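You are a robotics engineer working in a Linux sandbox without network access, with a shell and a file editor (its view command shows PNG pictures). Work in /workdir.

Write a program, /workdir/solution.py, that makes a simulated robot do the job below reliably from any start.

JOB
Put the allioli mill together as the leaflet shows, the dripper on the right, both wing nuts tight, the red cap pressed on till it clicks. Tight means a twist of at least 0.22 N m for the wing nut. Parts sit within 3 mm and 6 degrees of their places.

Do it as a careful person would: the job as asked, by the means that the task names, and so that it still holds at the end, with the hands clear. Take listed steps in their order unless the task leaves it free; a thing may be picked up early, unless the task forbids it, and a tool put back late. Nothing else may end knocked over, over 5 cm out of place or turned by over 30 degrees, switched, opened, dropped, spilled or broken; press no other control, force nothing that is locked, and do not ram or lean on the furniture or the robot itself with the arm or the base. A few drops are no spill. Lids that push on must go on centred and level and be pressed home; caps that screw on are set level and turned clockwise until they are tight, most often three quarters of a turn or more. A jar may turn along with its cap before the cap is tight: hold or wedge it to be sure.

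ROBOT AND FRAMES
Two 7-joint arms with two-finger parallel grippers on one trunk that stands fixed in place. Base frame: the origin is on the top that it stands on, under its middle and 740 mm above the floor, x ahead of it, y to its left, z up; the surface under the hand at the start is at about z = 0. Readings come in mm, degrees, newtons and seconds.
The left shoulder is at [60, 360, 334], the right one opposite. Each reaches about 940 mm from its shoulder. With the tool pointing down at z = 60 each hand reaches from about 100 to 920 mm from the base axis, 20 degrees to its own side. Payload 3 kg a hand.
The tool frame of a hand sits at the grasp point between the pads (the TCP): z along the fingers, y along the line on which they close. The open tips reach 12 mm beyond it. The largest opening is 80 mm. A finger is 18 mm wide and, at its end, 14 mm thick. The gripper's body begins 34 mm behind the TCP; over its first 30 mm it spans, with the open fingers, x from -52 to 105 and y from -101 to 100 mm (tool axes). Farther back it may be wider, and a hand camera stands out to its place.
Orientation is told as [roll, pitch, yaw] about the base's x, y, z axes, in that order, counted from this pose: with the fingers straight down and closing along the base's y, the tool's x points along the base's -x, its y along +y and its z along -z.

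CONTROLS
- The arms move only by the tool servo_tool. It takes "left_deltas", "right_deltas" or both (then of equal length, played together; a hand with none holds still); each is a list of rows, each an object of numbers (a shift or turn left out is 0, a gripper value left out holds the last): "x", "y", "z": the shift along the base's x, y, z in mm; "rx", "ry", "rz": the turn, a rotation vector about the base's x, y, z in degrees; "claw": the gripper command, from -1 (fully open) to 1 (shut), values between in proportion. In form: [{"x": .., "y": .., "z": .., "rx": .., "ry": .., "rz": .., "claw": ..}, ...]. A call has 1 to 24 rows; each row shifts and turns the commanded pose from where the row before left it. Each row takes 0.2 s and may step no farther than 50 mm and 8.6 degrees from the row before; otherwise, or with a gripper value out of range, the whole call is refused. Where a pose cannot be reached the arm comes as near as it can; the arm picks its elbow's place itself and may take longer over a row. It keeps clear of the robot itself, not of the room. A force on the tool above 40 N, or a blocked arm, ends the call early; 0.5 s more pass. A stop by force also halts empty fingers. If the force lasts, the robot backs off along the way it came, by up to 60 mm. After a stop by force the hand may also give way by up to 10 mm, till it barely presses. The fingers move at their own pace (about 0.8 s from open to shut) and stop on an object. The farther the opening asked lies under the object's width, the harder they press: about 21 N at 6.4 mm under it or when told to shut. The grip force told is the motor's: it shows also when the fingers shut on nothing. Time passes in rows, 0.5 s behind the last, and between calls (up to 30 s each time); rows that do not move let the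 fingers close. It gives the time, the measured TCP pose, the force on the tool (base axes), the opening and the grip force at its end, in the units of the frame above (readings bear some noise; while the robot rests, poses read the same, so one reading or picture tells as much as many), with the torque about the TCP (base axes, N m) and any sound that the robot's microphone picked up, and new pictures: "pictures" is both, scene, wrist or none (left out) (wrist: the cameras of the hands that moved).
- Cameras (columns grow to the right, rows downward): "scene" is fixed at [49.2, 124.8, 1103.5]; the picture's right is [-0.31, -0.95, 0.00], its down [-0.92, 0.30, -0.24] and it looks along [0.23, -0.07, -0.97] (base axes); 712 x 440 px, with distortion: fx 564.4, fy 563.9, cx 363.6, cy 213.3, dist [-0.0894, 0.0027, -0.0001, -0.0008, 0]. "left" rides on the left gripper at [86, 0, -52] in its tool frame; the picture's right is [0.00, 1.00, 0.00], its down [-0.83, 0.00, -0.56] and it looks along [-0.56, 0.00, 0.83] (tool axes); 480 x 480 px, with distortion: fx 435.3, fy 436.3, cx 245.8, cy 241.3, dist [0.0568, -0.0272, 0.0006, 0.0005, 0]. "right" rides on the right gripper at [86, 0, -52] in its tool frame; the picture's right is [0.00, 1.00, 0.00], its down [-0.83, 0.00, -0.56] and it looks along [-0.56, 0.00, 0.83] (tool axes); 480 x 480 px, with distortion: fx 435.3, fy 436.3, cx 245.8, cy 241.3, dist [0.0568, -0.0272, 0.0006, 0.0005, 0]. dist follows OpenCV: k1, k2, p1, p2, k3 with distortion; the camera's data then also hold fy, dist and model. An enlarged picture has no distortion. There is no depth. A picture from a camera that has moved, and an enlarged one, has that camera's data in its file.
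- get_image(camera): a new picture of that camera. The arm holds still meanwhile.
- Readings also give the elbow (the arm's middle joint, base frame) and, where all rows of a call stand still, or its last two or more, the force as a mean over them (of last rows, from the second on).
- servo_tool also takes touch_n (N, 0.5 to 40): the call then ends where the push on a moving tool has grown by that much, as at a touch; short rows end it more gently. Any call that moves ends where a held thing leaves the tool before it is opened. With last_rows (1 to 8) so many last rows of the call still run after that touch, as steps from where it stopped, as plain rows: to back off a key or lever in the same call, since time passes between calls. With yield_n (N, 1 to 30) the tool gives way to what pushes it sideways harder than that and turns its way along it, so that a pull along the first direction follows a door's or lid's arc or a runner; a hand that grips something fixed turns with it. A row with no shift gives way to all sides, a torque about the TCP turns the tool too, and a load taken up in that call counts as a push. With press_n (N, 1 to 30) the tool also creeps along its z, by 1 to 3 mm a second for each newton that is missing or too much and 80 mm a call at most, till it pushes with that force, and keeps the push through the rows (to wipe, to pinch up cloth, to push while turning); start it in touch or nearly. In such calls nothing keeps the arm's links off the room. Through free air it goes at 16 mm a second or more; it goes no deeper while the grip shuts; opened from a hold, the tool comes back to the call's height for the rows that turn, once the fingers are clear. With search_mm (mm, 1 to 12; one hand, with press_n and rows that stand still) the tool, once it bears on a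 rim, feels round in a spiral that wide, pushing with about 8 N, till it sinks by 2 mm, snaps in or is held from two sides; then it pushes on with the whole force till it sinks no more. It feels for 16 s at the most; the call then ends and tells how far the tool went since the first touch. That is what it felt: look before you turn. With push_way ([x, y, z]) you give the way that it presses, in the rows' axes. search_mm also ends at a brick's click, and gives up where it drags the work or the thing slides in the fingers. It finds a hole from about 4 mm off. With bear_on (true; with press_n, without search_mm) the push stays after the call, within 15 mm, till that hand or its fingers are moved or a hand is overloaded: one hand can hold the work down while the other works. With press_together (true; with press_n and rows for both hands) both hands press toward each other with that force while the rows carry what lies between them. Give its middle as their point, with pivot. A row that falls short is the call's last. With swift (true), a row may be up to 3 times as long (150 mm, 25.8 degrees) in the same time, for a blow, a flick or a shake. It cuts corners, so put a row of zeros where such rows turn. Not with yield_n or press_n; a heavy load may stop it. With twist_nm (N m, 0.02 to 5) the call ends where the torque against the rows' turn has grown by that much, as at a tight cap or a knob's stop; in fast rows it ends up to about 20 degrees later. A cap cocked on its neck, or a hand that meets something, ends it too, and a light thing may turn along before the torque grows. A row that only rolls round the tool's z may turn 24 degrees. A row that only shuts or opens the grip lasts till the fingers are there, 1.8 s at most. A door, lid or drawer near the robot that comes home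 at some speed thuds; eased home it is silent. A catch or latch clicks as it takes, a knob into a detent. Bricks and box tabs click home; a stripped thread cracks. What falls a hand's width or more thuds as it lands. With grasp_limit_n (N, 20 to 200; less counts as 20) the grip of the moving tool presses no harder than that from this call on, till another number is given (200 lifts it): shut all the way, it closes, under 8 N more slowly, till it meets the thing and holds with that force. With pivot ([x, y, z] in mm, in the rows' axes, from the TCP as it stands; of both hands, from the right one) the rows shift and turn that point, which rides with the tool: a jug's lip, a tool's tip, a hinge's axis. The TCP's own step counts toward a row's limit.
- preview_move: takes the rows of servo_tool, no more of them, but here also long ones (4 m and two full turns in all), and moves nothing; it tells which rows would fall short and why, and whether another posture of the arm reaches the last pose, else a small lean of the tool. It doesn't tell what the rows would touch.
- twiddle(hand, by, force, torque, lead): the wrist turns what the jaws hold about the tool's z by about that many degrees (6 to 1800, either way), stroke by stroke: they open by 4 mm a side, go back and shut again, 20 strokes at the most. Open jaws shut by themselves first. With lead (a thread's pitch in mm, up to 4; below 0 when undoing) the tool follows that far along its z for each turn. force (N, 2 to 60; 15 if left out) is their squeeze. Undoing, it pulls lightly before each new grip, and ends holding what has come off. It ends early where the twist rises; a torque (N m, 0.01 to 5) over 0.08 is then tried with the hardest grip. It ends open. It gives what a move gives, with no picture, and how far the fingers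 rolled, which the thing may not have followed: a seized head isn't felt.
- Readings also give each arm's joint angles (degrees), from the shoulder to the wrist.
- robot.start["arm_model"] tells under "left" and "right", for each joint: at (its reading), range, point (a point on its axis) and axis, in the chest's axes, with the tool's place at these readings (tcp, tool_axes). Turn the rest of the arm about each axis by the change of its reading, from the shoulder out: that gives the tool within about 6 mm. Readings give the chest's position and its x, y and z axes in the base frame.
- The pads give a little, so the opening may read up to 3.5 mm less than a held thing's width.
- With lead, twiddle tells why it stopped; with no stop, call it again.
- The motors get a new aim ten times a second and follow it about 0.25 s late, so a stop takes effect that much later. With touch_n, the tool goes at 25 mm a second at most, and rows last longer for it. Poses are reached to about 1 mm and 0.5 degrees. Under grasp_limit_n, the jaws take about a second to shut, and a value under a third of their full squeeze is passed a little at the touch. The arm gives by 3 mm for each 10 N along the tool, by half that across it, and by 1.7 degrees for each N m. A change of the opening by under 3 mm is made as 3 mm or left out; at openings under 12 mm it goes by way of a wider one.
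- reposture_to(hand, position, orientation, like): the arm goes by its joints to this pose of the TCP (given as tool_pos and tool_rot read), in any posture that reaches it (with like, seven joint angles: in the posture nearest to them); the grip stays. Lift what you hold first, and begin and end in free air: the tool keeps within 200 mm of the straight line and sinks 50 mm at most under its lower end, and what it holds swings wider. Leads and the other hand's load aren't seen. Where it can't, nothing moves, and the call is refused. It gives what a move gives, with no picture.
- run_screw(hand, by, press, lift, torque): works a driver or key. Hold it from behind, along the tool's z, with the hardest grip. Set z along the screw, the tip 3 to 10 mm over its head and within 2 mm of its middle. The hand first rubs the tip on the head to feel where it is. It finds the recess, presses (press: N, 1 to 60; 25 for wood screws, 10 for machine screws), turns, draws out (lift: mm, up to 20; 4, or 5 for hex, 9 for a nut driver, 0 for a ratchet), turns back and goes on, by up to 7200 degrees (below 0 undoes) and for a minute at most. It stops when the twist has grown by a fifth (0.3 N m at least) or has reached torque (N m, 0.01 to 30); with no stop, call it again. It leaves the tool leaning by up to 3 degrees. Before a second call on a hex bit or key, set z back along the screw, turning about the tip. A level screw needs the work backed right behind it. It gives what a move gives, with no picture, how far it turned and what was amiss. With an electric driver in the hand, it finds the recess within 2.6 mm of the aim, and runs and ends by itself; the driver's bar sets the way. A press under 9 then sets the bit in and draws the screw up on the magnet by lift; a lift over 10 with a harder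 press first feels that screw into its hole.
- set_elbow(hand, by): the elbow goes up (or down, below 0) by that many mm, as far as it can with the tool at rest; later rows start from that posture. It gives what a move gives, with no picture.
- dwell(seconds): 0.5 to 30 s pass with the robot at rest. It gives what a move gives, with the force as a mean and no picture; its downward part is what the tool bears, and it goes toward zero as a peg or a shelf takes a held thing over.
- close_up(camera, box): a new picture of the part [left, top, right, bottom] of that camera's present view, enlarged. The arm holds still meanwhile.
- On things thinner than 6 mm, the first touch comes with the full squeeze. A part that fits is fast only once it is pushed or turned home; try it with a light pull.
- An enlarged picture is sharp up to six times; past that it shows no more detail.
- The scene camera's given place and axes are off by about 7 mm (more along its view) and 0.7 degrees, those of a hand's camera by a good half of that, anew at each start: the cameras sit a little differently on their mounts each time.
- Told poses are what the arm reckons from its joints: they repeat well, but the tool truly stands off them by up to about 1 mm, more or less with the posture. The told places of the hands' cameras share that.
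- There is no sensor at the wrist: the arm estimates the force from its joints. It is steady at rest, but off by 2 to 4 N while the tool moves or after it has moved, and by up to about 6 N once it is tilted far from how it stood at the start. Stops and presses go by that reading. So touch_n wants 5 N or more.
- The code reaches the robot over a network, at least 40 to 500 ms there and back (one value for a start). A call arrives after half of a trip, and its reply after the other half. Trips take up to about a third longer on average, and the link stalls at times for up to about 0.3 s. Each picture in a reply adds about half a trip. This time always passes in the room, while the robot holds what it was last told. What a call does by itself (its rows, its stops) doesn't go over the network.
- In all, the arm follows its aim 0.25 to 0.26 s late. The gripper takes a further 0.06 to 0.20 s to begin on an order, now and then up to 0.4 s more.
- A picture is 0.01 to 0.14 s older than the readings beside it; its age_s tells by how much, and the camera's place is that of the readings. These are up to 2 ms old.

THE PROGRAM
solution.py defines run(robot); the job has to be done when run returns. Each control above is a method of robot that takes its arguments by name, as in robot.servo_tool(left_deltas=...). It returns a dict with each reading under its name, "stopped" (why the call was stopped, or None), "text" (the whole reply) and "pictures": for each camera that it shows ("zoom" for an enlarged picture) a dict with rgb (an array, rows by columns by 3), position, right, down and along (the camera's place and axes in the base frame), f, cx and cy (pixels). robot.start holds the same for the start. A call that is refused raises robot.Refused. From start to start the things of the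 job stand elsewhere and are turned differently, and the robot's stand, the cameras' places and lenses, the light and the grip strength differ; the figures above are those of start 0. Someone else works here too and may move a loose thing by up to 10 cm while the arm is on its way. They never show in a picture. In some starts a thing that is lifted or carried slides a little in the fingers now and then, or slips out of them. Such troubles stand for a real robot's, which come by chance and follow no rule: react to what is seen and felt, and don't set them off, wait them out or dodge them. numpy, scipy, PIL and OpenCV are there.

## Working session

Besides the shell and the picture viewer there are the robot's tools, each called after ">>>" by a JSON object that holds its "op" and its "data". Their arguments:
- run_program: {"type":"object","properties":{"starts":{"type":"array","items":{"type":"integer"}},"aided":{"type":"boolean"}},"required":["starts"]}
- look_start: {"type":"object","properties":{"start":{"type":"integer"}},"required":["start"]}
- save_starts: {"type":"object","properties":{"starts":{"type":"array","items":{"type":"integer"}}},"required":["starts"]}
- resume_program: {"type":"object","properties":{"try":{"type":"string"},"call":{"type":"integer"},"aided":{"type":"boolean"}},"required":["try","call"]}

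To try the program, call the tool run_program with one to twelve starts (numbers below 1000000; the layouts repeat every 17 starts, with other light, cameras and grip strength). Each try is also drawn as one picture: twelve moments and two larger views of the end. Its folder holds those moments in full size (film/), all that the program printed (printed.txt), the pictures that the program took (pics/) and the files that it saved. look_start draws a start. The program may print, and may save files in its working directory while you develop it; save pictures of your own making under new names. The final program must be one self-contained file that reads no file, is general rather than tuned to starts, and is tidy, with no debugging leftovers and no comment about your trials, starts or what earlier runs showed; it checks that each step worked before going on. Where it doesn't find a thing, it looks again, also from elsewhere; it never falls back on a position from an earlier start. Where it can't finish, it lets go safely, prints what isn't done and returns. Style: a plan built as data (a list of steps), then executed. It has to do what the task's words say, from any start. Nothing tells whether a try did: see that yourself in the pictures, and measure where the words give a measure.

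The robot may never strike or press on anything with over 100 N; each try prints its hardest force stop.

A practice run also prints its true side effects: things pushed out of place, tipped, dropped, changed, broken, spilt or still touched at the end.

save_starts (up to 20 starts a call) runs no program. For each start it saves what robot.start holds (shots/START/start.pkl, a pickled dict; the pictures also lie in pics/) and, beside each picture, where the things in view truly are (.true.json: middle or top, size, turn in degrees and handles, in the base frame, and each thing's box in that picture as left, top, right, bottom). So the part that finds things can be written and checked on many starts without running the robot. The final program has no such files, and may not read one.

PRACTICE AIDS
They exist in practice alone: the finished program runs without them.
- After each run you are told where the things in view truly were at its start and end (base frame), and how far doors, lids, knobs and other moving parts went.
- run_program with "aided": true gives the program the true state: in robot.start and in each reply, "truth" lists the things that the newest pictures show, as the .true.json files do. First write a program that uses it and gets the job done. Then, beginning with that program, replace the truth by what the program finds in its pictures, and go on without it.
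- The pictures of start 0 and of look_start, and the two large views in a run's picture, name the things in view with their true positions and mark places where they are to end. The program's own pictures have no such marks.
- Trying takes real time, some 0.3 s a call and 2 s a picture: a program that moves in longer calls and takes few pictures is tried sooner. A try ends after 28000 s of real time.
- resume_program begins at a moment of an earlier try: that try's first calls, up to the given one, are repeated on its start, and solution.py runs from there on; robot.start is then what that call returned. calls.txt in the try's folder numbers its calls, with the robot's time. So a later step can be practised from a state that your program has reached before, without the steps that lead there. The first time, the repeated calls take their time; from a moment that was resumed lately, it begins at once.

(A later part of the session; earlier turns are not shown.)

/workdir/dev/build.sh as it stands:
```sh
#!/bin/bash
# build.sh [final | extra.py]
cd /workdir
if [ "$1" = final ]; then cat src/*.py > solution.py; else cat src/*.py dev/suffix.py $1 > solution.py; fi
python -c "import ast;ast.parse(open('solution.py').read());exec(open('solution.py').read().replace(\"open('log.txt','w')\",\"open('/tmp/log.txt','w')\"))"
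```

```bash
cd /workdir; cat src/60_room.py src/80_plan.py; cat dev/suffix.py; cat dev/plan_test.py
```

```text
# ------------------------------------------------------ room and clearance

SAFE_HEIGHT = 300.0
HOVER = 60.0
PASSING_ROOM, LEAST_ROOM = 20.0, 2.0


def face(xs, ys, z, pitch=8.0):
    return dots(*(np.linspace(*ends, int(np.ptp(ends) / pitch) + 2) for ends in (xs, ys)), z)


def shell(half_x, half_y, zs, x=0.0):
    """Points round the sides of a box."""
    xs = x - half_x, x + half_x
    return np.vstack([face(*sides, z) for z in zs for sides in (
        (xs, (-half_y, -half_y)), (xs, (half_y, half_y)), (xs[:1] * 2, (-half_y, half_y)),
        (xs[1:] * 2, (-half_y, half_y)))])


# The gripper's body, its plug box, the camera on its bracket and the wrist, in the tool's axes.
HAND_POINTS = np.unique(np.vstack([
    face((-21, 21), (-100, 100), -34), shell(25, 102, [-46]), shell(29, 102, [-60]),
    shell(33, 103, range(-76, -150, -18)),
    face((-52, -28), (-20, 20), -51), shell(12, 20, (-70, -96), -40),
    face((72, 116), (-22, 22), -60), face((32, 116), (-22, 22), -86),
    *[hoop([47], z) for z in range(-100, -300, -32)]]), axis=0)
WRIST_POINTS = np.vstack([hoop([80 * np.cos(angle)], 80 * np.sin(angle))[::3] for angle in (-1.3, -0.9, -0.45, 0)])


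def finger_points(opening):
    finger = np.vstack([face((-9, 9), (0, 14), 12, 5), face((-9, 9), (14, 14), -8, 5),
                        face((-10, 10), (27, 27), -26, 5)]) + (0, opening / 2, 0)
    return np.vstack([finger, finger * (1, -1, 1)])


def wrist_centre(hand, tool):
    """Where the forearm ends."""
    on_axis, axis = tool([0, 0, -207]), tool.R[:, 2]
    return on_axis - 88 * unit(np.cross(axis, np.cross((on_axis - hand.shoulder) * (1, 1, 0), axis)))


def body_points(hand, tool):
    return np.vstack([tool(HAND_POINTS), wrist_centre(hand, tool) + WRIST_POINTS])


def bulk_points(kind):
    """Points on the undersides of a thing's bulk."""
    return np.vstack([hoop([solid.radius, solid.radius / 2], solid.bottom, solid[:2]) if isinstance(solid, Drum)
                      else face((-solid.half[0], solid.half[0]), (-solid.half[1], solid.half[1]), -solid.half[2])
                      + solid.middle for solid in kind.bulk])


class Thing:
    """A thing in the room, where it was last seen or put."""

    def __init__(self, kind, pose, loose=False):
        self.kind, self.pose, self.loose = kind, pose, loose
        self.lost, self.failed_tools = False, []
        extents = np.array([(np.hypot(solid.x, solid.y) + solid.radius, solid.top) if isinstance(solid, Drum) else
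                            (np.hypot(*np.add(np.abs(solid.middle), solid.half)[:2]),
                             solid.middle[2] + (solid.half[1] if solid.slope else solid.half[2]))
                            for solid in kind.bulk])
        self.radius, self.height = extents.max(0)

    def near(self, points, reach):
        """Those of the points that may lie within reach of this thing."""
        points = points[points[:, 2] < self.pose.p[2] + self.height + reach]
        return points[((points[:, :2] - self.pose.p[:2]) ** 2).sum(1) < (self.radius + reach) ** 2]

    def distance(self, points):
        """From the nearest of the points to this thing's bulk, which counts as reaching down to the table."""
        local = self.pose.local(points)
        nearest = np.inf
        for solid in self.kind.bulk:
            if isinstance(solid, Drum):
                beyond = np.stack([np.hypot(local[:, 0] - solid.x, local[:, 1] - solid.y) - solid.radius,
                                   local[:, 2] - solid.top])
            else:
                x, y, z = ((local - solid.middle) @ turn([solid.slope, 0, 0])).T
                beyond = np.stack([abs(x), abs(y), z]) - np.array(solid.half)[:, None]
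            gaps = np.sqrt((np.maximum(beyond, 0) ** 2).sum(0)) + np.minimum(beyond.max(0), 0)
            nearest = gaps.min(initial=nearest)
        return nearest


Grasp = namedtuple('Grasp', 'thing hand pinch tool lean opening')


class Room:
    """The things on the table and the room that they leave to the hands."""

    def __init__(self, hands):
        self.things = [Thing(ARM_FOOT, Pose(hand.shoulder * (1, 1, 0))) for hand in hands] + [Thing(MAST, Pose())]

    def add(self, kind, pose, loose=False):
        self.things.append(Thing(kind, pose, loose))
        return self.things[-1]

    def all(self, kind):
        return [thing for thing in self.things if thing.kind is kind]

    def clearance(self, points, skip=(), enough=25.0):
        for thing in self.things:
            near = () if thing in skip else thing.near(points, max(enough, 0.0))
            if len(near):
                enough = min(enough, thing.distance(near))
        return enough

    def blockers(self, around, skip=()):
        """Shapes near a point that may hide something there."""
        return [(thing.kind.shape, thing.pose) for thing in self.things
                if thing.kind.shape and thing not in skip and thing.distance(around[None]) < 130]

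    def hand_room(self, hand, tool, opening, touching):
        """How much room a hand has at a pose and on its way there; the fingers may come close to some things."""
        room = 25.0
        for pose in (backed_off(tool, back) for back in (0, 25, HOVER)):
            body = body_points(hand, pose)
            room = self.clearance(body, [hand.load], min(room, body[:, 2].min()))
            room = self.clearance(pose(finger_points(opening)), touching, room - 3) + 3
            if room < LEAST_ROOM:
                break
        return room

    def is_open(self, hand, start, goal, room=PASSING_ROOM):
        """Whether the hand and its load keep that much room to everything between two poses."""
        carried = finger_points(hand.opening)
        if hand.load:
            carried = np.vstack([carried, hand.grip(bulk_points(hand.load.kind))])
        return all(self.clearance(np.vstack([body_points(hand, pose), pose(carried)]), [hand.load]) > room
                   for pose in [start] + hand.glide(start, goal, 10 + room, 15.0))

    def arches(self, hand, start, goal):
        """Yields waypoints that lead up, over whatever is in between and down to the goal, the lowest first."""
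        for height in np.arange(min(start.p[2], goal.p[2]), SAFE_HEIGHT + 100, 20.0):
            tops = [pose.raised(max(0.0, height - pose.p[2])) for pose in (start, goal)]
            if self.is_open(hand, *tops):
                yield [start, *tops, goal]

    def route(self, hand, goal, then=()):
        """Waypoints to the goal that the arm can follow, or None. A leaning hand may have to back out first."""
        starts, back = [hand.aim], backed_off(hand.aim, HOVER)
        if hand.load and hand.grasp.lean and self.is_open(hand, hand.aim, back, 0.5):
            starts.append(back)
        for start in starts:
            for waypoints in islice(self.arches(hand, start, goal), 2):
                if hand.can_reach(*waypoints, *then):
                    return waypoints
        return None


def backed_off(tool, distance):
    return tool.nudged([0, 0, -distance, 0, 0, 0])


def lowest_tip(lean):
    """How far the fingertips reach below the grasp point."""
    return 12 * np.cos(np.radians(lean)) + 11 * abs(np.sin(np.radians(lean)))


def pinch_yaws(pose, pinch, step):
    return np.add(pinch.yaws, pose.yaw) if pinch.yaws else range(0, 360, step)


def pinch_pose(pose, pinch, yaw, lean, side=1):
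    """The tool's pose for that pinch of a thing at that pose."""
    height = max(pinch.height, pinch.floor + lowest_tip(lean))
    return Pose(pose([pinch.at, 0, height]) + side * pinch.rim * direction(yaw + 90),
                turn(-side * pinch.slant * direction(yaw)) @ tool_axes(yaw, lean))


def strain(hand, tool):
    """How awkward it is for an arm to go up and down at a pose: 0 when easy, above 1 when hardly possible."""
    span = np.hypot(*(wrist_centre(hand, tool) - hand.shoulder)[:2])
    across = -hand.side * (tool.p[1] - hand.shoulder[1])
    return (max(0.0, 245 - span) / 17 + max(0.0, span - 620) / 60 + max(0.0, across - 450) / 250
            + max(0.0, abs(hand.wrist_turn(tool)) - 120) / 30)


def crowding(room):
    return np.inf if room < LEAST_ROOM else max(0.0, 20 - room) / 12 + max(0.0, 7 - room) / 2


def cheapest(offers, surcharge):
    """Yields (cost, option), the cheapest first; an offer's surcharge is worked out only once it matters."""
    priced = []
    for index, (cost, option) in enumerate(sorted(offers, key=lambda offer: offer[0]) + [(np.inf, None)]):
        while priced and priced[0][0] < cost:
            yield heapq.heappop(priced)[::2]
        if option is not None:
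            heapq.heappush(priced, (cost + surcharge(option), index, option))


# -------------------------------------------------------------------- plan

Mount = namedtuple('Mount', 'name kind hand onto at depth facing spins slack tilt finish',
                   defaults=(True, 2.5, 5.0, None))
Mount.__doc__ = """Fit a part. onto, at: the part that takes it (None: the base) and the place on that;
depth: how far it goes on; facing: the hand's best yaw against the base; spins: whether any turn of it will do;
slack: how far it may stand proud before the finish; tilt: how far it may lean afterwards."""
Tighten = namedtuple('Tighten', 'name nut hand')
ACTIONS = {Mount: Fitter.mount, Tighten: Fitter.tighten}

PLAN = [
    Mount('mortar', MORTAR, 'left', None, (0, 0, 18), depth=7, facing=0),
    Mount('splash ring', RING, 'left', 'mortar', (0, 0, 55), depth=7, facing=0),
    Mount('bridge', BRIDGE, 'left', None, (0, 0, POST_TOP), depth=26, facing=0, spins=False),
    Mount('left wing nut', NUT, 'right', None, (-POST_X, 0, STUD_TOP - 6), depth=6, facing=90, slack=2, tilt=8),
    Tighten('left nut tight', 'left wing nut', 'right'),
    Mount('right wing nut', NUT, 'right', None, (POST_X, 0, STUD_TOP - 6), depth=6, facing=90, slack=2, tilt=8),
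    Tighten('right nut tight', 'right wing nut', 'right'),
    Mount('beater', BEATER, 'right', 'bridge', (0, 0, -69), depth=83, facing=135, spins=False),
    Mount('dripper', DRIPPER, 'right', 'bridge', (DRIPPER_X, 0, -8), depth=22, facing=180, slack=3),
    Mount('dripper lid', LID, 'right', 'dripper', (0, 0, 55), depth=7, facing=180, slack=4, finish=Fitter.press_home),
    # The crank sags towards its knob until the cap holds it down.
    Mount('crank', CRANK, 'right', 'beater', (0, 0, 143), depth=21, facing=180, spins=False, tilt=10,
          finish=Fitter.line_up),
    Mount('red cap', CAP, 'right', 'beater', (0, 0, 154), depth=10, facing=180, slack=5, finish=Fitter.click_on),
]


def run(robot):
    fitter, left_to_do = Fitter(robot), list(PLAN)
    try:
        fitter.survey()
        for step in PLAN:
            fitter.perform(ACTIONS[type(step)], step)
            left_to_do.pop(0)
    except fitter.mishaps as mishap:
        print(mishap)
    fitter.stand_down()
    print('Not done: ' + ', '.join(step.name for step in left_to_do) if left_to_do else 'The mill is put together.')


# ======== dev only
import pickle as _pk, time as _tm, os as _os, traceback as _tb
_LOG=open('log.txt','w'); _N=[0]; _ST={'t':0,'truth':None,'call':0,'pic':0}
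def _log(*a):
    _LOG.write('[%3d %5.0f] '%(_ST['call'],_ST['t'])+' '.join(str(x) for x in a)+'\n'); _LOG.flush()
_print=print
def print(*a):
    _log('>>',*a)
    if not str(a[0]).startswith(' '): _print(str(a[0])[:130])
def _r(v,n=1): return np.round(np.asarray(v,float),n).tolist()
_fit=fit; _QUIET=[0]
def _overlay(view,shape,pose,blockers,sunk,name):
    im=cv2.resize(view.rgb.astype(np.uint8),None,fx=1.5,fy=1.5,interpolation=cv2.INTER_CUBIC)
    s=Sight(view,shape,lambda c:view.camera.inverse()@pose,blockers,sunk); _,px,_=s.trace(None)
    for u in px: cv2.circle(im,tuple(np.round(((u+0.5)*1.5-0.5)*4).astype(int)),3,(255,0,255),-1,cv2.LINE_AA,2)
    cv2.imwrite(name,im[::-1,::-1,::-1],[1,88])
def _name(shape):
    return next((k for k,v in globals().items() if (isinstance(v,Kind) and v.shape is shape) or v is shape),'x')
def fit(views, shape, pose, spread, blockers=(), sunk=-1.0, about=None):
    m=_fit(views,shape,pose,spread,blockers,sunk,about)
    if not _QUIET[0]:
        _N[0]+=1; nm=_name(shape); ab=about or pose
        _overlay(views[-1],shape,m.pose,blockers,sunk,'f%03d_%s.jpg'%(_N[0],nm))
        _pk.dump(dict(views=[v.raw for v in views],shape=nm,pose=(pose.p,pose.R),spread=spread,blockers=[(_name(s),p.p,p.R) for s,p in blockers],sunk=sunk,about=about and (about.p,about.R),truth=_ST['truth']),open('f%03d.pkl'%_N[0],'wb'))
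        _log('  fit f%03d'%_N[0],nm,'p',_r(m.pose.p),'yaw %.1f tilt %.1f'%(m.pose.yaw,m.pose.tilt),'d',_r(ab.R.T@(m.pose.p-pose.p)),_r(ab.R.T@turn_vector(m.pose.R@pose.R.T)),'sup %.2f n %d'%(m.support,m.seen))
    return m
_align=align
def align(sights,spread):
    c=_align(sights,spread)
    if len(spread)>6:
        _N[0]+=1; _pk.dump(dict(views=[s.view.raw for s in sights],base=[(p.p,p.R) for p in [sights[0].view.told@sights[0].placing(np.zeros(len(spread)))]][0],change=c),open('c%03d.pkl'%_N[0],'wb'))
        _log('  calib support',_r([s.support(c)[0] for s in sights],2))
    return c
_seek=seek
def seek(views,kind,*a,**k):
    _QUIET[0]+=1; t=_tm.time(); ms=_seek(views,kind,*a,**k); _QUIET[0]-=1
    _log('  seek',kind.name,[(_r(m.pose.p),round(m.pose.yaw),round(m.support,2)) for m in ms],'%.1fs'%(_tm.time()-t)); return ms
_view=Hand.view
def _v(self,picture):
    v=_view(self,picture); v.raw=(_ST['picfile'],{k:x for k,x in picture.items() if k!='rgb'},self.mount.copy(),self.pose.p,self.pose.R,self.opening); return v
Hand.view=_v
class _Spy:
    def __init__(s,r): s.r=r; s.start=r.start; s.Refused=r.Refused
    def __getattr__(s,n):
        def f(**k):
            rep=getattr(s.r,n)(**k); _ST['call']+=1
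            if rep.get('truth'): _ST['truth']=rep['truth']
            if 't' in rep: _ST['t']=rep['t']
            for c,p in (rep.get('pictures') or {}).items():
                _ST['pic']+=1; _ST['picfile']='p%03d.png'%_ST['pic']; cv2.imwrite(_ST['picfile'],np.asarray(p['rgb'])[...,::-1])
            h=k.get('hand') or ('left' if 'left_deltas' in k else 'right')
            extra=[l for l in rep['text'].split('\n') if not re.match(r'(t:|head pan|left_|right_|chest|left joints|right joints|taken)',l)]
            opts={a:b for a,b in k.items() if 'deltas' not in a and a not in('position','orientation','like','push_way')}
            if n=='preview_move':
                if 'fall short' in rep['text']: _log('   preview',h,rep['text'][:170].replace('\n',' '))
            elif h+'_tool_pos' in rep and 'camera' not in k:
                _log('   ',n[:5],h[0],len(k.get(h+'_deltas',[])),opts or '',rep[h+'_tool_pos'],rep[h+'_tool_rot'],'F',rep[h+'_ft_force'],'Mz',rep[h+'_moment'][2],'op',rep[h+'_opening'],[round(x) for x in rep[h+'_joint angles']] if len(k.get(h+'_deltas',[0]*9))>8 else '','STOP' if rep['stopped'] else '',' | '.join(extra)[:400].replace('stopped: stopped in','').replace('the force on the tool changed by as much as was asked; the commanded pose now lies on the row\'s line, as far along as the tool got','touch'))
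            return rep
        return f
def _wrap(cls,name,show):
    g=getattr(cls,name)
    def f(self,*a,**k):
        t=_tm.time(); r=g(self,*a,**k); _log(' '+name,show(self,r,*a),'%.1fs'%(_tm.time()-t)); return r
    setattr(cls,name,f)
_wrap(Fitter,'calibrate',lambda s,r,h:(h.name,_r(h.mount,2),_r(h.mill.p,2),round(h.mill.yaw,2)))
_wrap(Fitter,'approach',lambda s,g,*a:(g.thing.kind.name,g.hand.name,'pinch',g.thing.kind.pinches.index(g.pinch),'yaw',round(hand_yaw(g.tool)),'lean',g.lean,'open',g.opening,'room %.1f strain %.2f'%(s.room.hand_room(g.hand,g.tool,g.opening,[g.thing]+s.room.all(BRIDGE_REST)),strain(g.hand,g.tool))))
def _P(p): return p and (p.p.tolist(),p.R.tolist())
_KN={id(v):k for k,v in list(globals().items()) if isinstance(v,Kind)}
def _dump(F,name):
    st=dict(call=_ST['call'],things=[(_KN[id(t.kind)],_P(t.pose),{k:v for k,v in vars(t).items() if k not in('kind','pose') and isinstance(v,(bool,int,float))}) for t in F.room.things],fitted={k:F.room.things.index(t) for k,t in F.fitted.items()},base=F.room.things.index(F.base),
        hands={n:dict(mount=h.mount.tolist(),home=_P(h.home),berth=_P(h.berth),mill=_P(h.mill),aim=_P(h.aim)) for n,h in F.hands.items()})
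    open('state_%s.txt'%name.replace(' ','_'),'w').write(repr(st))
def _restore(F,st):
    F.room.things=[]
    for k,p,d in st['things']: vars(F.room.add(globals()[k],Pose(*p))).update(d)
    F.room.all(MAST) or F.room.add(MAST,Pose())
    F.base=F.room.things[st['base']]; F.fitted={k:F.room.things[i] for k,i in st['fitted'].items()}
    for n,d in st['hands'].items():
        h=F.hands[n]; h.mount=np.array(d['mount']); h.home,h.mill,h.aim,h.berth=[Pose(*d[k]) for k in('home','mill','aim','berth')]; h.grasp=Grasp(None,h,NUT.pinches[0],None,0,52)
    _ST['call']=st['call']
_perform=Fitter.perform
def _pf(self,action,step):
    _log('>>',step.name); _dump(self,step.name); r=_perform(self,action,step)
    w={'splash ring':'ring','left wing nut':'nut','right wing nut':'nut','left nut tight':'nut','right nut tight':'nut','red cap':'cap','dripper':'oil dripper'}.get(step.name,step.name)
    if _ST['truth']: _log('  TRUE',[(t['centre'][:2],t['foot_top_z'][0],t['yaw'],t['tilt']) for t in _ST['truth'] if t['name'].endswith(w)])
    return r
Fitter.perform=_pf
_run=run
def run(robot):
    try: _run(_Spy(robot))
    except Exception: _log(_tb.format_exc()); _print(_tb.format_exc()[-400:])
_recover=Fitter.recover
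def _rc(self):
    _log('  RECOVER; last text:',[h.reply['stopped'] for h in self.hands.values() if h.reply['stopped']]); _recover(self)
    if _ST['truth']: _log('  TRUTH',[(t['name'][-6:],t['centre'],t['yaw'],t['tilt']) for t in _ST['truth'] if t['tilt']>3])
Fitter.recover=_rc
exec(open('/workdir/dev/lib.py').read())
import json
class FakeRobot:
    def __init__(s,n): s.start=pickle.load(open(f'/workdir/shots/{n}/start.pkl','rb'))
def layout(n):
    th={}
    for f in glob.glob(f'/workdir/shots/{n}/pics/*.true.json'):
        for t in json.load(open(f))['things']: th[(t['name'],tuple(t['centre']))]=t
    F=Fitter(FakeRobot(n)); F.base=F.room.add(BASE,Pose.upright(300,100 if n in(0,11) else 0,0,-90))
    for t in th.values():
        k=BRIDGE_REST if t['name']=='bridge rest' else TRUE[t['name']]; F.room.add(k,true_pose(t),bool(k.pinches))
    return F
def desc(F,th,h):
    c,g=next(F.grasps(th,h),(None,None))
    if not g: return 99,'NONE'
    return c,'%s%s%d/%d%s(%.1f r%.0f)'%('' if fits_directly(g,h) else '*',g.hand.name[0],th.kind.pinches.index(g.pinch),g.lean,'R' if g.opening>opening_for(g.pinch) else '',c,F.room.hand_room(g.hand,g.tool,g.opening,[th]+F.room.all(BRIDGE_REST)))
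if __name__=='__main__':
  for n in map(int,sys.argv[1:]) if sys.argv[1:] else range(17):
    F=layout(n); F0=layout(n); out=[]
    for step in PLAN:
        if type(step) is Tighten: continue
        c=[t for t in F.room.all(step.kind) if t.loose]
        if not c: continue
        th=c[0]; h=F.hands[step.hand]; c,d=desc(F,th,h)
        if c>2 and step.hand=='right':
            c0,d0=desc(F0,F0.room.things[F.room.things.index(th)],F0.hands[step.hand])
            if c0<c-0.5: d+='<early '+d0+'>'
        if c>1.2 or 'early' in d: out.append(step.kind.name.split()[-1][:4]+':'+d)
        under=F.fitted[step.onto] if step.onto in F.fitted else F.base
        th.pose=Pose(under.pose(step.at),F.base.pose.R); th.loose=False; F.fitted[step.name]=th
    print(n,' '.join(out))
```

```bash
cd /workdir; sed -n 1,260p src/70_skills.py
```

```text
# ------------------------------------------------------------------ skills

CAMERA_AT, CAMERA_ALONG = np.array([86.0, 0.0, -52.0]), np.array([-0.56, 0.0, 0.83])
DOWNWARD_LEAN = 34.0
OVERVIEW_HEIGHT = 410.0
LIFT, LOOK_GAP = 12.0, 14.0
LEANS = (0, -35, -20, 15, 30, 42, 55)
ATTEMPTS = 7
NUT_FREE, NUT_DRIVE = 52.0, 21.0  # openings: clear of the wings, and just clear of the boss
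WING_LAG = 40.0                   # how far the wings trail the fingers that drive them
NUT_STOP, NUT_TIGHT = 0.45, 0.55  # N m as read; the arm's reading may be 0.2 N m too high
CRANK_PLAY = 5.0


def looking_at(point, yaw, lean, distance):
    """The tool's pose that has the hand camera look at the point."""
    axes = tool_axes(yaw, lean)
    return Pose(point - axes @ (CAMERA_AT + distance * CAMERA_ALONG), axes)


def opening_for(pinch):
    return min(80.0, pinch.width + 2 * pinch.margin)


def fits_directly(grasp, fitting_hand):
    return grasp.hand is fitting_hand and abs(grasp.lean) <= grasp.pinch.fits


class Fitter:
    """Finds the parts, fetches them and fits them, keeping track of where everything is."""

    def __init__(self, robot):
        self.mishaps = Trouble, robot.Refused
        self.hands = {name: Hand(robot, name) for name in ('left', 'right')}
        self.room = Room(self.hands.values())
        self.base = None
        self.fitted = {}

    # ---- finding things

    def survey(self):
        """Finds the mill's base, calibrates both hand cameras on it and maps the table."""
        for hand in self.hands.values():
            hand.home = Pose([380, 320 * hand.side, OVERVIEW_HEIGHT], tool_axes(0, DOWNWARD_LEAN))
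            hand.berth = hand.home.shifted((-40, 190 * hand.side, 40))
            hand.move(hand.pose.raised(max(0.0, OVERVIEW_HEIGHT - hand.pose.p[2])), hand.home)
        self.find_base()
        views = []
        for hand in self.hands.values():
            self.calibrate(hand)
            hand.move(Pose(self.base.pose.p + (40, 0, OVERVIEW_HEIGHT), tool_axes(0, 20)))
            views.append(hand.look())
            hand.home = Pose(self.base.pose.p + (80, 300 * hand.side, OVERVIEW_HEIGHT), hand.home.R)
            self.retire(hand, hand.home)
            views.append(hand.look())
        for match in seek(views, LEAFLET, self.base.pose.p + (300, 0, 0), 260):
            self.room.add(LEAFLET, match.pose)
        for kind in (HOLDER, MORTAR, RING, BRIDGE, BEATER, DRIPPER, LID, CRANK, NUT, CAP):
            self.discover(kind, views[1::2])
            self.discover(kind, views[::2])

    def find_base(self):
        hand = self.hands['left']
        for x, y in ((360, 30), (360, 200), (360, -120), (480, 30)):
            hand.move(Pose([x, y, OVERVIEW_HEIGHT], hand.home.R))
            for match in seek([hand.look()], BASE, (x - 60, y), 240):
                self.base = self.room.add(BASE, Pose.upright(*match.pose.p, wrap(match.pose.yaw + 90, 180) - 90))
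                return
        raise Trouble("the mill's base was not found")

    def calibrate(self, hand):
        """Finds how the camera sits on the hand, and where the base stands as this arm reckons."""
        base = self.base.pose
        views = []
        for yaw, lean, distance in ((20, 15, 290), (-45, 30, 260), (-90, 0, 280), (-135, -10, 320), (-180, 10, 280)):
            hand.move(looking_at(base([0, 0, 60]), yaw * hand.side, lean, distance))
            views.append(hand.look())

        def standing(change):
            return base.nudged([*change[6:9], 0, 0, change[9]])

        sights = [Sight(view, BASE.shape, lambda change, told=view.told:
                        told.nudged(change[:6]).inverse() @ standing(change), sunk=BASE.sunk) for view in views]
        change = align(sights, (4, 4, 5, 0.5, 0.5, 0.5, 6, 6, 0.5, 1))
        if np.median([sight.support(change)[0] for sight in sights]) < FOUND:
            raise Trouble('the %s camera does not show the base clearly' % hand.name)
        hand.mount = change[:6]
        hand.mill = self.base.pose = standing(change)

    def vacancy(self, kind):
        """A test for poses at which a thing of that kind would not stand inside another."""
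        others = [thing for thing in self.room.things
                  if not thing.lost and not (kind.rest and thing.kind in (HOLDER, BRIDGE_REST))]
        return lambda pose: all(thing.distance(pose(kind.tints[0][1].mean(0) * (1, 1, 0))[None]) > 3
                                for thing in others)

    def discover(self, kind, views):
        """Looks for things of that kind that are not on the map yet."""
        missing = kind.count - len(self.room.all(kind))
        for match in seek(views, kind, self.base.pose.p, 560, missing, self.vacancy(kind)) if missing else ():
            pose = match.pose
            if kind is BEATER:
                # The paddle hangs hidden in the holder, in line with it; the square on top tells the rest.
                along = (self.room.all(HOLDER) or [self.base])[0].pose.yaw
                pose = Pose.upright(*pose.p, along + wrap(pose.yaw - along, 90))
            self.room.add(kind, pose, loose=bool(kind.pinches))
            if kind is BRIDGE and not self.room.all(BRIDGE_REST):
                self.room.add(BRIDGE_REST, pose.raised(-BRIDGE.rest))

    def relocate(self, thing, views, spread):
        """Updates a standing thing's place from the views; tells whether it is there."""
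        match = fit_standing(views, thing.kind, thing.pose, spread, self.room.blockers(thing.pose.p, [thing]))
        if match.support > FOUND:
            thing.pose = match.pose
        return match.support > FOUND

    def refresh(self, views):
        """Follows the things in view that somebody has moved."""
        for thing in [thing for thing in self.room.things if thing.loose or thing.kind is HOLDER]:
            spots = thing.pose(thing.kind.tints[0][1])
            blockers = self.room.blockers(thing.pose.p, [thing])
            if any(view.covered(spots, blockers).mean() < 0.3 for view in views):
                thing.lost = not self.relocate(thing, views, 3)
        for thing in [thing for thing in self.room.things if thing.lost]:
            for match in seek(views, thing.kind, thing.pose.p, 250, is_free=self.vacancy(thing.kind)):
                thing.pose, thing.lost = match.pose, False

    def locate(self, kind, hand):
        """The loose things of that kind. Looks from home and, if need be, from other places over the table."""
        for x, y in ((0, 0), (-50, -120), (60, 100), (60, -250), (-30, 60), (-60, -300), (60, -400), (0, -520)):
            self.retire(hand, hand.home.shifted((x, y * hand.side, 0)))
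            views = [hand.look()]
            self.refresh(views)
            self.discover(kind, views)
            things = [thing for thing in self.room.all(kind) if thing.loose and not thing.lost]
            if things:
                return things
        raise Trouble('the %s was not found' % kind.name)

    # ---- keeping the arms out of each other's way

    def retire(self, hand, goal):
        """Sends the empty hand to a pose high above the table."""
        if hand.aim.gap(goal)[0] > 5:
            rise = hand.aim.raised(max(0.0, SAFE_HEIGHT - hand.aim.p[2]))
            hand.move(*(self.room.route(hand, goal) or (rise, goal)))
            hand.straighten()

    def work_with(self, hand):
        """Has the other hand wait aside, and takes the base's place as this one reckons it."""
        for other in self.hands.values():
            if other is not hand:
                self.retire(other, other.berth)
        self.base.pose = hand.mill

    def unfold(self, hand):
        """Where the arm has had to swing its elbow aside: moves away from the shoulder and raises it again."""
        if hand.elbow_swing() > 100:
            out = hand.shoulder + 380 * unit((hand.aim.p - hand.shoulder) * (1, 1, 0))
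            route = self.room.route(hand, Pose([out[0], out[1], SAFE_HEIGHT], hand.aim.R))
            if route:
                hand.move(*route, step=30.0)
                hand.raise_elbow()

    # ---- fetching

    def grasps(self, thing, fitting_hand):
        """Yields (cost, way to take the thing), the best first.
        A light thing may be taken off the hand's middle: the closing finger rakes it in."""
        offers, touching = [], [thing] + self.room.all(BRIDGE_REST) * (thing.kind is BRIDGE)
        for hand, (rank, pinch) in product(self.hands.values(), enumerate(thing.kind.pinches)):
            for yaw, lean, side in product(pinch_yaws(thing.pose, pinch, 15), LEANS, (1, -1) if pinch.rim else (1,)):
                tool = pinch_pose(thing.pose, pinch, yaw, lean, side)
                cost = (2 * strain(hand, tool) + abs(lean) / 40 + abs(hand.wrist_turn(tool)) / 900 + 0.15 * rank
                        + 0.8 * (hand is not fitting_hand)
                        + sum(np.less(tool.gap(failed), (30, 20)).all() for failed in thing.failed_tools))
                for offset in (0, -pinch.rake, pinch.rake, -pinch.rake / 2, pinch.rake / 2) if pinch.rake else (0,):
                    grasp = Grasp(thing, hand, pinch, tool.nudged([0, offset, 0, 0, 0, 0]), lean,
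                                  min(80.0, opening_for(pinch) + 2 * abs(offset)))
                    detour = 0 if fits_directly(grasp, fitting_hand) else np.inf if thing.kind.sunk > 0 else 2
                    offers.append((cost + detour + (1.5 + abs(offset) / 30) * bool(offset), grasp))
        return cheapest([offer for offer in offers if offer[0] < 10],
                        lambda grasp: crowding(self.room.hand_room(grasp.hand, grasp.tool, grasp.opening, touching)))

    def approach(self, things, fitting_hand):
        """Brings the best suited hand above the handiest of the things; returns its grasp."""
        offers = heapq.merge(*(self.grasps(thing, fitting_hand) for thing in things), key=lambda offer: offer[0])
        for _, grasp in islice(offers, 80):
            hand = grasp.hand
            self.work_with(hand)
            inward = 3 * unit((hand.shoulder - grasp.tool.p) * (1, 1, 0))
            route = self.room.route(hand, backed_off(grasp.tool, HOVER),
                                    then=[grasp.tool.shifted(inward), grasp.tool.raised(LIFT)])
            if route:
                hand.grasp = grasp
                hand.open_to(grasp.opening)
                hand.move(*route)
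                return grasp
        raise Trouble('the %s is out of reach' % things[0].kind.name)

    def pick(self, things, fitting_hand):
        """Takes one of the things and lifts it a little."""
        for _ in range(3):
            thing, hand, pinch, tool, *_ = self.approach(things, fitting_hand)
            planned = thing.pose
            thing.lost = not self.relocate(thing, [hand.look()], 3)
            if thing.lost:
                raise Trouble('the %s is not where it was' % thing.kind.name)
            if max(thing.pose.gap(planned)) < 3.5:
                break
        within = planned.inverse() @ tool
        tool = thing.pose @ within
        thing.failed_tools.append(tool)
        hand.feel(backed_off(tool, 40), 5.0)
        if hand.feel(tool, 5.0) and hand.pose.gap(tool)[0] > 2.5:
            raise Trouble('the fingers met something beside the %s' % thing.kind.name)
        self.relocate(thing, [hand.look()], 1)
        hand.settle(thing.pose @ within)
        hand.open_to(0)
        if not hand.has_grip():
            raise Trouble('the %s is not between the fingers' % thing.kind.name)
        thing.failed_tools.pop()
        hand.load, hand.grip = thing, hand.pose.inverse() @ thing.pose
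        if not pinch.rim:
            hand.grip.p[1] -= hand.grip([pinch.at, 0, pinch.height])[1]
        hand.move(hand.aim.raised(LIFT), step=6.0)

    def study_load(self, hand):
        """Measures how the held thing sits in the fingers, where it may have slid; returns the views used."""
        kind, pose, view = hand.load.kind, hand.pose @ hand.grip, hand.look()
        points = pose(kind.shape.edges(np.zeros(3))[0])
        views = [view, hand.look_closely(view, np.vstack([points, points - (LOOK_GAP + 8) * UP]))]
        about = Pose.upright(*hand.pose.p, hand_yaw(hand.pose))
        spread = (1, 1, 1, 2, 2, 3) if hand.grasp.pinch.rim else (2, 0.5, 1, 0.7, 2, 8 if kind is NUT else 1.5)
        match = fit(views, kind.shape, pose, spread, about=about)
        slid = fit(views[:1], kind.shape, pose, np.maximum(spread, (4, 0, 4, 0, 8, 0)), about=about)
        slid = fit(views, kind.shape, slid.pose, spread, about=about)
        match = slid if slid.support > match.support + 0.04 else match
        if match.support < FOUND - 0.1:
            raise Trouble('the %s is not seen in the hand' % kind.name)
        hand.grip = hand.pose.inverse() @ match.pose
        return views

    def carry(self, hand, pose, above):
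        """Brings the held thing to that height above a pose; tells whether the arm could do it."""
        tool = pose @ hand.grip.inverse()
        route = self.room.route(hand, tool.raised(above), then=[tool])
        if route:
            hand.move(*route, step=30.0)
        return bool(route)

    def put_down(self, hand, pose):
        """Stands the held thing at that pose; tells whether the arm could get there."""
        if not self.carry(hand, pose, max(0.0, hand.load.kind.sunk) + LOOK_GAP):
            return False
        self.study_load(hand)
        pose = Pose.upright(*pose.p, (hand.pose @ hand.grip).yaw)
        hand.feel(pose.raised(-0.5) @ hand.grip.inverse(), 2.0, force=6.0)
```

```bash
cd /workdir; sed -n 260,520p src/70_skills.py
```

```text
        hand.feel(pose.raised(-0.5) @ hand.grip.inverse(), 2.0, force=6.0)
        self.let_go(hand, pose)
        return True

    def let_go(self, hand, pose):
        """Opens the fingers on a thing that rests at that pose and draws back."""
        hand.load.pose, hand.load = pose, None
        hand.open_to(opening_for(hand.grasp.pinch))
        hand.move(backed_off(hand.aim, 15), step=7.5)
        hand.move(backed_off(hand.aim, HOVER - 15), step=25.0)

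    def free_spots(self, hand, fitting_hand):
        """Yields (cost, pose on the table from which the held thing can be taken properly), the best first."""
        thing, offers = hand.load, []
        pinch = thing.kind.pinches[0]
        for x, y in product(range(-160, 181, 20), range(-400, 401, 25)):
            place = self.base.pose.p * (1, 1, 0) + (x, y, 0)
            cost = (3 * strain(fitting_hand, Pose(place + 15 * UP, tool_axes(0)))
                    + thing.pose.gap(Pose(place))[0] / 500)
            if cost < 2.5 and self.room.clearance(place[None], [thing], 50) >= 50:
                for swing in range(-180, 180, 30):
                    pose = Pose.upright(*place, thing.pose.yaw + swing)
                    offers.append((cost + 2 * strain(hand, pose @ hand.grip.inverse()) + abs(swing) / 400, pose))

        def surcharge(pose):
            room = self.room.hand_room(hand, pose @ hand.grip.inverse(), opening_for(hand.grasp.pinch), [thing])
            cost = crowding(min(room, self.room.clearance(pose(bulk_points(thing.kind)), [thing], 40) / 2))
            tools = (pinch_pose(pose, pinch, yaw, 0) for yaw in pinch_yaws(pose, pinch, 45))
            return cost + min(2 * strain(fitting_hand, tool)
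                              + crowding(self.room.hand_room(fitting_hand, tool, opening_for(pinch), [thing]))
                              for tool in tools) if cost < np.inf else cost

        return cheapest(offers, surcharge)

    def set_aside(self, hand, fitting_hand):
        """Puts the held thing down where it is easy to take."""
        if not any(self.put_down(hand, pose) for _, pose in islice(self.free_spots(hand, fitting_hand), 20)):
            raise Trouble('there is no free spot for the %s' % hand.load.kind.name)

    def fetch(self, kind, hand):
        """Ends with a loose thing of that kind in that hand, held the way that it is fitted."""
        for _ in range(4):
            for holder in self.hands.values():
                if holder.load and fits_directly(holder.grasp, hand):
                    return
                if holder.load:
                    self.set_aside(holder, hand)
            self.work_with(hand)
            self.pick(self.locate(kind, hand), hand)
        raise Trouble('the %s cannot be taken upright' % kind.name)

    # ---- fitting

    def under(self, step):
        return self.fitted[step.onto] if step.onto else self.base

    def seat_of(self, step):
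        """Where the step's part belongs, given where the part under it is."""
        return self.under(step).pose @ Pose(step.at)

    def bring(self, step, hand):
        """Carries the part to just above its seat; returns the part's turn against the seat."""
        seat, offers = self.seat_of(step), []
        for swing in np.arange(0, 360, 15 if step.spins else step.kind.period):
            tool = seat.spun(swing) @ hand.grip.inverse()
            askew = abs(wrap(hand_yaw(tool) - self.base.pose.yaw - step.facing))
            offers.append((2 * strain(hand, tool) + askew / 30, (swing, tool)))
        touching, opening = [hand.load, self.fitted.get(step.onto)], opening_for(hand.grasp.pinch)
        offers = cheapest(offers, lambda option: crowding(self.room.hand_room(hand, option[1], opening, touching)))
        for _, (swing, _) in islice(offers, 8):
            if self.carry(hand, seat.spun(swing), step.depth + LOOK_GAP):
                return swing
        raise Trouble('the seat of the %s is out of reach' % step.kind.name)

    def aim(self, step, hand, swing):
        """Measures part and seat in one picture; returns the tool's pose that seats the part."""
        views, under = self.study_load(hand), self.under(step)
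        blockers = self.room.blockers(under.pose.p, [under, hand.load])
        match = fit(views, under.kind.shape, under.pose, (1, 1, 0, 0, 0, 3 if under.kind is BEATER else 0),
                    blockers + [(hand.load.kind.shape, hand.pose @ hand.grip)])
        if match.support > FOUND:
            under.pose = match.pose
        return self.seat_of(step).spun(swing) @ hand.grip.inverse()

    def insert(self, step, hand):
        """Lowers the held part onto its seat, feeling round for the way in where it bears on a rim."""
        self.unfold(hand)
        swing = self.bring(step, hand)
        for _ in range(3):
            goal = self.aim(step, hand, swing)
            hand.clicked = False
            hand.move(goal.raised(step.depth + 3), step=6.0)
            hand.settle(goal.raised(step.depth + 3))
            if step.depth < 30 or not hand.feel(goal.raised(15), 4.0, force=6.0):
                hand.feel(goal.raised(-2.5), 2.0, force=6.0)
            print('   short %.1f' % (hand.pose.p[2] - goal.p[2]))
            for seconds, search in ((1.0, {}), (0.4, {'search_mm': 3})):
                if hand.pose.p[2] > goal.p[2] + step.slack and hand.has_grip():
                    hand.press(10, seconds, **search)
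            if not hand.has_grip():
                raise Trouble('the %s has slipped out' % step.kind.name)
            if hand.pose.p[2] < goal.p[2] + step.slack:
                if hand.pose.gap(goal)[1] > 1.5:
                    hand.move(Pose(hand.aim.p, goal.R))
                return
            hand.move(hand.aim.raised(goal.p[2] + step.depth + LOOK_GAP - hand.aim.p[2]), step=6.0)
        raise Trouble('the %s does not go into its place' % step.kind.name)

    def measure(self, hand, thing):
        """The pose of a thing on the mill, seen by the hand above it."""
        views, blockers = [hand.look()], self.room.blockers(thing.pose.p, [thing])
        spread = np.array([1.5, 1.5, 2, 2, 3, 6 if thing.kind.period else 0])
        match = fit(views, thing.kind.shape, thing.pose, spread, blockers)
        if match.support < FOUND + 0.2:
            match = best_of([match] + [fit(views, thing.kind.shape, thing.pose.spun(angle), 3 * spread, blockers)
                                       for angle in ((0, 60, 120) if thing.kind is NUT else (0,))])
        if match.support < FOUND:
            raise Trouble('the %s is not seen in its place' % thing.kind.name)
        return match.pose

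    def mount(self, step):
        """Fetches a part, fits it and checks how it sits."""
        hand = self.hands[step.hand]
        self.fetch(step.kind, hand)
        thing = hand.load
        self.insert(step, hand)
        if step.finish:
            step.finish(self, step, hand)
        seat = self.seat_of(step)
        self.let_go(hand, seat.spun((hand.pose @ hand.grip).yaw - seat.yaw) if thing.kind is NUT else seat)
        pose = self.measure(hand, thing)
        print('   CHECK', np.round(pose.p - seat.p, 1), round(pose.tilt, 1), round(wrap(pose.yaw - self.base.pose.yaw), 1))
        if pose.gap(seat)[0] > 3 or pose.tilt > step.tilt:
            thing.pose = pose
            raise Trouble('the %s does not sit properly' % step.name)
        thing.loose, self.fitted[step.name] = False, thing

    def press_home(self, step, hand):
        hand.press(15, 2)

    def click_on(self, step, hand):
        """Presses, ever harder, until the click is heard."""
        for force in (15, 22, 30):
            hand.press(force, 2)
            if hand.clicked:
                return
        raise Trouble('the %s does not click' % step.name)

    def line_up(self, step, hand):
        """Turns the crank, and the beater with it, to lie along the bridge."""
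        beater = self.under(step)
        error = wrap(self.base.pose.yaw - beater.pose.yaw)
        if abs(error) > 2.5:
            pivot = Pose((hand.aim @ hand.grip).p)
            within = pivot.inverse() @ hand.aim
            for angle in (error + np.sign(error) * CRANK_PLAY, error):
                hand.move(pivot.spun(angle) @ within)
            beater.pose = beater.pose.spun(error)

    def tighten(self, step):
        """Runs a wing nut down in half turns, the fingers standing round its boss and driving the wings."""
        hand, nut = self.hands[step.hand], self.fitted[step.nut]
        centre = nut.pose.p * (1, 1, 0) + (BRIDGE_TOP + 17) * UP
        middle = -hand.wrist_turn(Pose(centre, tool_axes(0)))

        def at(yaw):
            return Pose(centre, tool_axes(middle + yaw))

        first = wrap(self.measure(hand, nut).yaw - middle - 50, 180) + 50
        hand.roll(NUT_FREE, at(first).raised(30), 8.0)
        if hand.feel(at(first), 5.0):
            raise Trouble('the fingers met something beside the wing nut')
        for start in [first] + [90 + WING_LAG / 2] * 19:
            hand.roll(NUT_FREE, at(start), 23.0)
            if self.drive_wings(hand, at(-90 - WING_LAG / 2)):
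                break
        else:
            raise Trouble('the wing nut does not get tight')
        nut.pose = Pose.upright(*centre[:2], BRIDGE_TOP, hand_yaw(hand.pose) + WING_LAG)
        hand.roll(NUT_FREE, hand.aim.spun(-10), 10.0)
        hand.move(hand.aim.raised(HOVER), step=15.0)
        pose = self.measure(hand, nut)
        print('   CHECK', np.round(pose.p - nut.pose.p, 1), round(pose.tilt, 1))
        if pose.p[2] > nut.pose.p[2] + 2:
            raise Trouble('the wing nut is not down on the bridge')
        nut.pose = nut.pose.spun(pose.yaw - nut.pose.yaw)

    def drive_wings(self, hand, end):
        """One stroke. Where it meets resistance it goes on in small steps; tells whether the nut is tight."""
        if hand.roll(NUT_DRIVE, end, 12.0, twist_nm=NUT_STOP):
            for pose in hand.glide(hand.aim, end, 5.0, 4.0):
                hand.play(rows_through([hand.aim, pose]), pose)
                if hand.twist() > NUT_TIGHT:
                    return True
        return False

    # ---- mishaps

    def perform(self, action, step):
        """Carries a step out, starting it over where something goes wrong."""
        for attempt in range(ATTEMPTS):
            try:
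                if attempt:
                    self.recover()
                return action(self, step)
            except self.mishaps as mishap:
                print('%s: %s' % (step.name, mishap))
        raise Trouble('gave up at the step "%s"' % step.name)

    def recover(self):
        """Notes a part that has slipped out, and draws the hands back from what they may touch."""
        for hand in self.hands.values():
            if hand.load:
                hand.open_to(0)
                if hand.has_grip():
                    hand.feel(hand.aim.raised(LIFT), 4.0, force=15.0)
                    continue
                hand.load.pose = Pose([*(hand.pose @ hand.grip).p[:2], hand.load.kind.rest])
                hand.load.lost, hand.load = True, None
            if hand.grasp and hand.pose.p[2] < SAFE_HEIGHT and not self.room.is_open(hand, hand.aim, hand.aim):
                hand.open_to(max(hand.opening, hand.grasp.opening))
                hand.move(backed_off(hand.aim, HOVER), step=15.0)

    def stand_down(self):
        """Puts back whatever is still held and takes both hands away from the mill."""
        for hand in self.hands.values():
            for move in (self.put_back, self.lay_down, lambda hand: self.retire(hand, hand.berth)):
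                try:
                    move(hand)
                except self.mishaps as mishap:
                    print(mishap)

    def put_back(self, hand):
        if hand.load:
            self.put_down(hand, hand.load.pose)

    def lay_down(self, hand):
        """Lowers what is still held until it bears on something, and lets go."""
        if hand.load:
            hand.feel(hand.aim.raised(-hand.aim.p[2]), 4.0, force=6.0)
            self.let_go(hand, hand.pose @ hand.grip)
```

```bash
cd /workdir; sed -i 's/def __init__(s,n): s.start=pickle/Refused=KeyError\n    def __init__(s,n): s.start=pickle/' dev/plan_test.py; dev/build.sh; time python dev/plan_test.py; cat dev/brief.sh; cat dev/resume.sh
```

```text
0 ring:l0/42(1.6 r13) lid:r0/0(1.4 r22) cran:*r1/30(3.0 r21) cap:*r0/15(2.4 r25)
1 mort:l0/30(1.4 r12) nut:*l0/0(3.7 r25) nut:*l1/0(3.9 r11)<early *r2/15(2.7 r24)> lid:*l0/0(4.5 r19) cran:*r1/15(2.6 r20) cap:*r0/42(3.5 r21)
2 mort:l0/30(1.4 r12) nut:*r1/30(3.9 r8)<early *r1/30(3.3 r15)> nut:*l0/0(3.4 r25) lid:*r0/30(3.6 r11) cran:*r1/42(3.2 r20) cap:*l0/-20(5.6 r16)
3 mort:l0/30(1.4 r12) ring:l0/42(2.1 r13) nut:*l1/0(4.2 r25)<early *l1/0(3.4 r25)> lid:*r0/30(2.8 r25) cran:*r1/15(3.3 r10) cap:*r0/42(3.2 r19)<early *r0/15(2.4 r19)>
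4 nut:*l1/15(3.4 r20) nut:*l0/0(3.8 r22) lid:*r0/15(2.7 r17) cran:*r1/15(3.6 r8) cap:*r0/55(6.6 r5)
5 ring:l0/42(1.6 r13) nut:*l1/15(3.9 r14)<early *r0/15(2.4 r22)> lid:*r0/30(2.8 r24) cran:*r1/15(2.5 r20) cap:*r0/30(2.8 r25)
6 nut:*l1/0(3.4 r22) nut:*l1/0R(6.2 r18)<early *r1/15(5.3 r4)> lid:*l0/-20(4.9 r22) cran:*r1/42(3.3 r20) cap:*r0/55(7.1 r5)
7 nut:*l2/15(3.9 r17) nut:r2/0(2.9 r6) lid:r0/0(2.3 r5)<early r0/0(0.3 r18)> cap:*l0/-20(5.0 r19)
8 ring:l0/42(1.6 r13) nut:*l0/0(3.9 r17) cran:*r1/30(3.7 r11) cap:*r0/30(3.3 r14)
9 nut:*l1/15(3.6 r22) nut:*l0/0(3.6 r23) lid:*r0/15(4.2 r10) cran:*l1/30(5.9 r18) cap:*r0/42(3.8 r11)
10 nut:*l0/15(3.4 r21) nut:*r1/15(3.5 r16) lid:*l0/0(3.5 r25) cran:*r1/42(3.3 r20)
11 ring:l0/42(1.6 r13) nut:*r0/15(3.0 r13) lid:r0/0(2.1 r25) cran:*r1/30(2.9 r21) cap:*r0/15(2.4 r25)
12 ring:l0/30(1.4 r20) nut:*l1/15(4.3 r21)<early *r0/30(3.7 r13)> nut:*l1/0(5.0 r9) lid:*r0/30(3.9 r7) cap:*r0/42(3.5 r15)
13 nut:*r0/15(6.1 r3)<early *r0/30(3.8 r8)> lid:*r0/30(3.3 r14) cran:*r1/42(3.2 r20) cap:*r0/-20(2.8 r17)
14 nut:*r0/15(2.5 r21)<early r1/0(0.3 r21)> lid:*r0/15(2.4 r25) cran:*r1/30(2.9 r21)
15 nut:*l0/0(3.7 r14) lid:*l0/0(3.7 r22) cran:*r1/55(3.9 r17) cap:*r0/15(3.4 r9)
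16 nut:*l0/0(3.6 r20) lid:*r0/15(3.0 r14) cap:*r0/30(3.3 r15)
#!/bin/bash
# brief.sh run from-call to-call : log without the routine refresh fits
cd /workdir/runs/$1*; python - "$2" "${3:-9999}" <<'P'
import sys,re,os
a,b=int(sys.argv[1]),int(sys.argv[2]); W=int(os.environ.get('W',200)); L=[l.rstrip() for l in open('log.txt')]
out=[]; calls={}
for l in L:
    m=re.match(r'\[\s*(\d+)',l)
    if m and ' fit f' in l: calls[m.group(1)]=calls.get(m.group(1),0)+1
c=0
for l in L:
    m=re.match(r'\[\s*(\d+)',l); c=int(m.group(1)) if m else c
    if not a<=c<=b: continue
    if ' fit f' in l and calls[m.group(1)]>3 and float(re.search(r'sup (\S+)',l).group(1))>0.6: continue
    if re.search(r'servo . [1-9] +\[',l) and 'STOP' not in l and not os.environ.get('ALL'): continue
    print(re.sub(r' +',' ',l.replace(', ',','))[:W])
P
#!/bin/bash
# resume.sh RUN step_name [last_step_name] [extra.py]: builds solution.py to go on from that step; prints try and call
cd /workdir; d=$(ls -d runs/$1*|head -1); s=$d/state_$2.txt
{ echo "_STATE=$(cat $s)"; echo "Fitter.survey=lambda self:_restore(self,_STATE)"; echo "_names=[s.name.replace(' ','_') for s in PLAN]; _FULL=PLAN; PLAN=PLAN[_names.index('$2'):_names.index('${3:-red_cap}')+1]"; [ -n "$4" ] && cat $4; } > /tmp/resume_extra.py
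dev/build.sh /tmp/resume_extra.py; echo "try $(basename $d) call $(python -c "import numpy as np;print(eval(open('$s').read())['call'])")"
real	0m20.196s
user	0m20.371s
sys	0m0.016s
```

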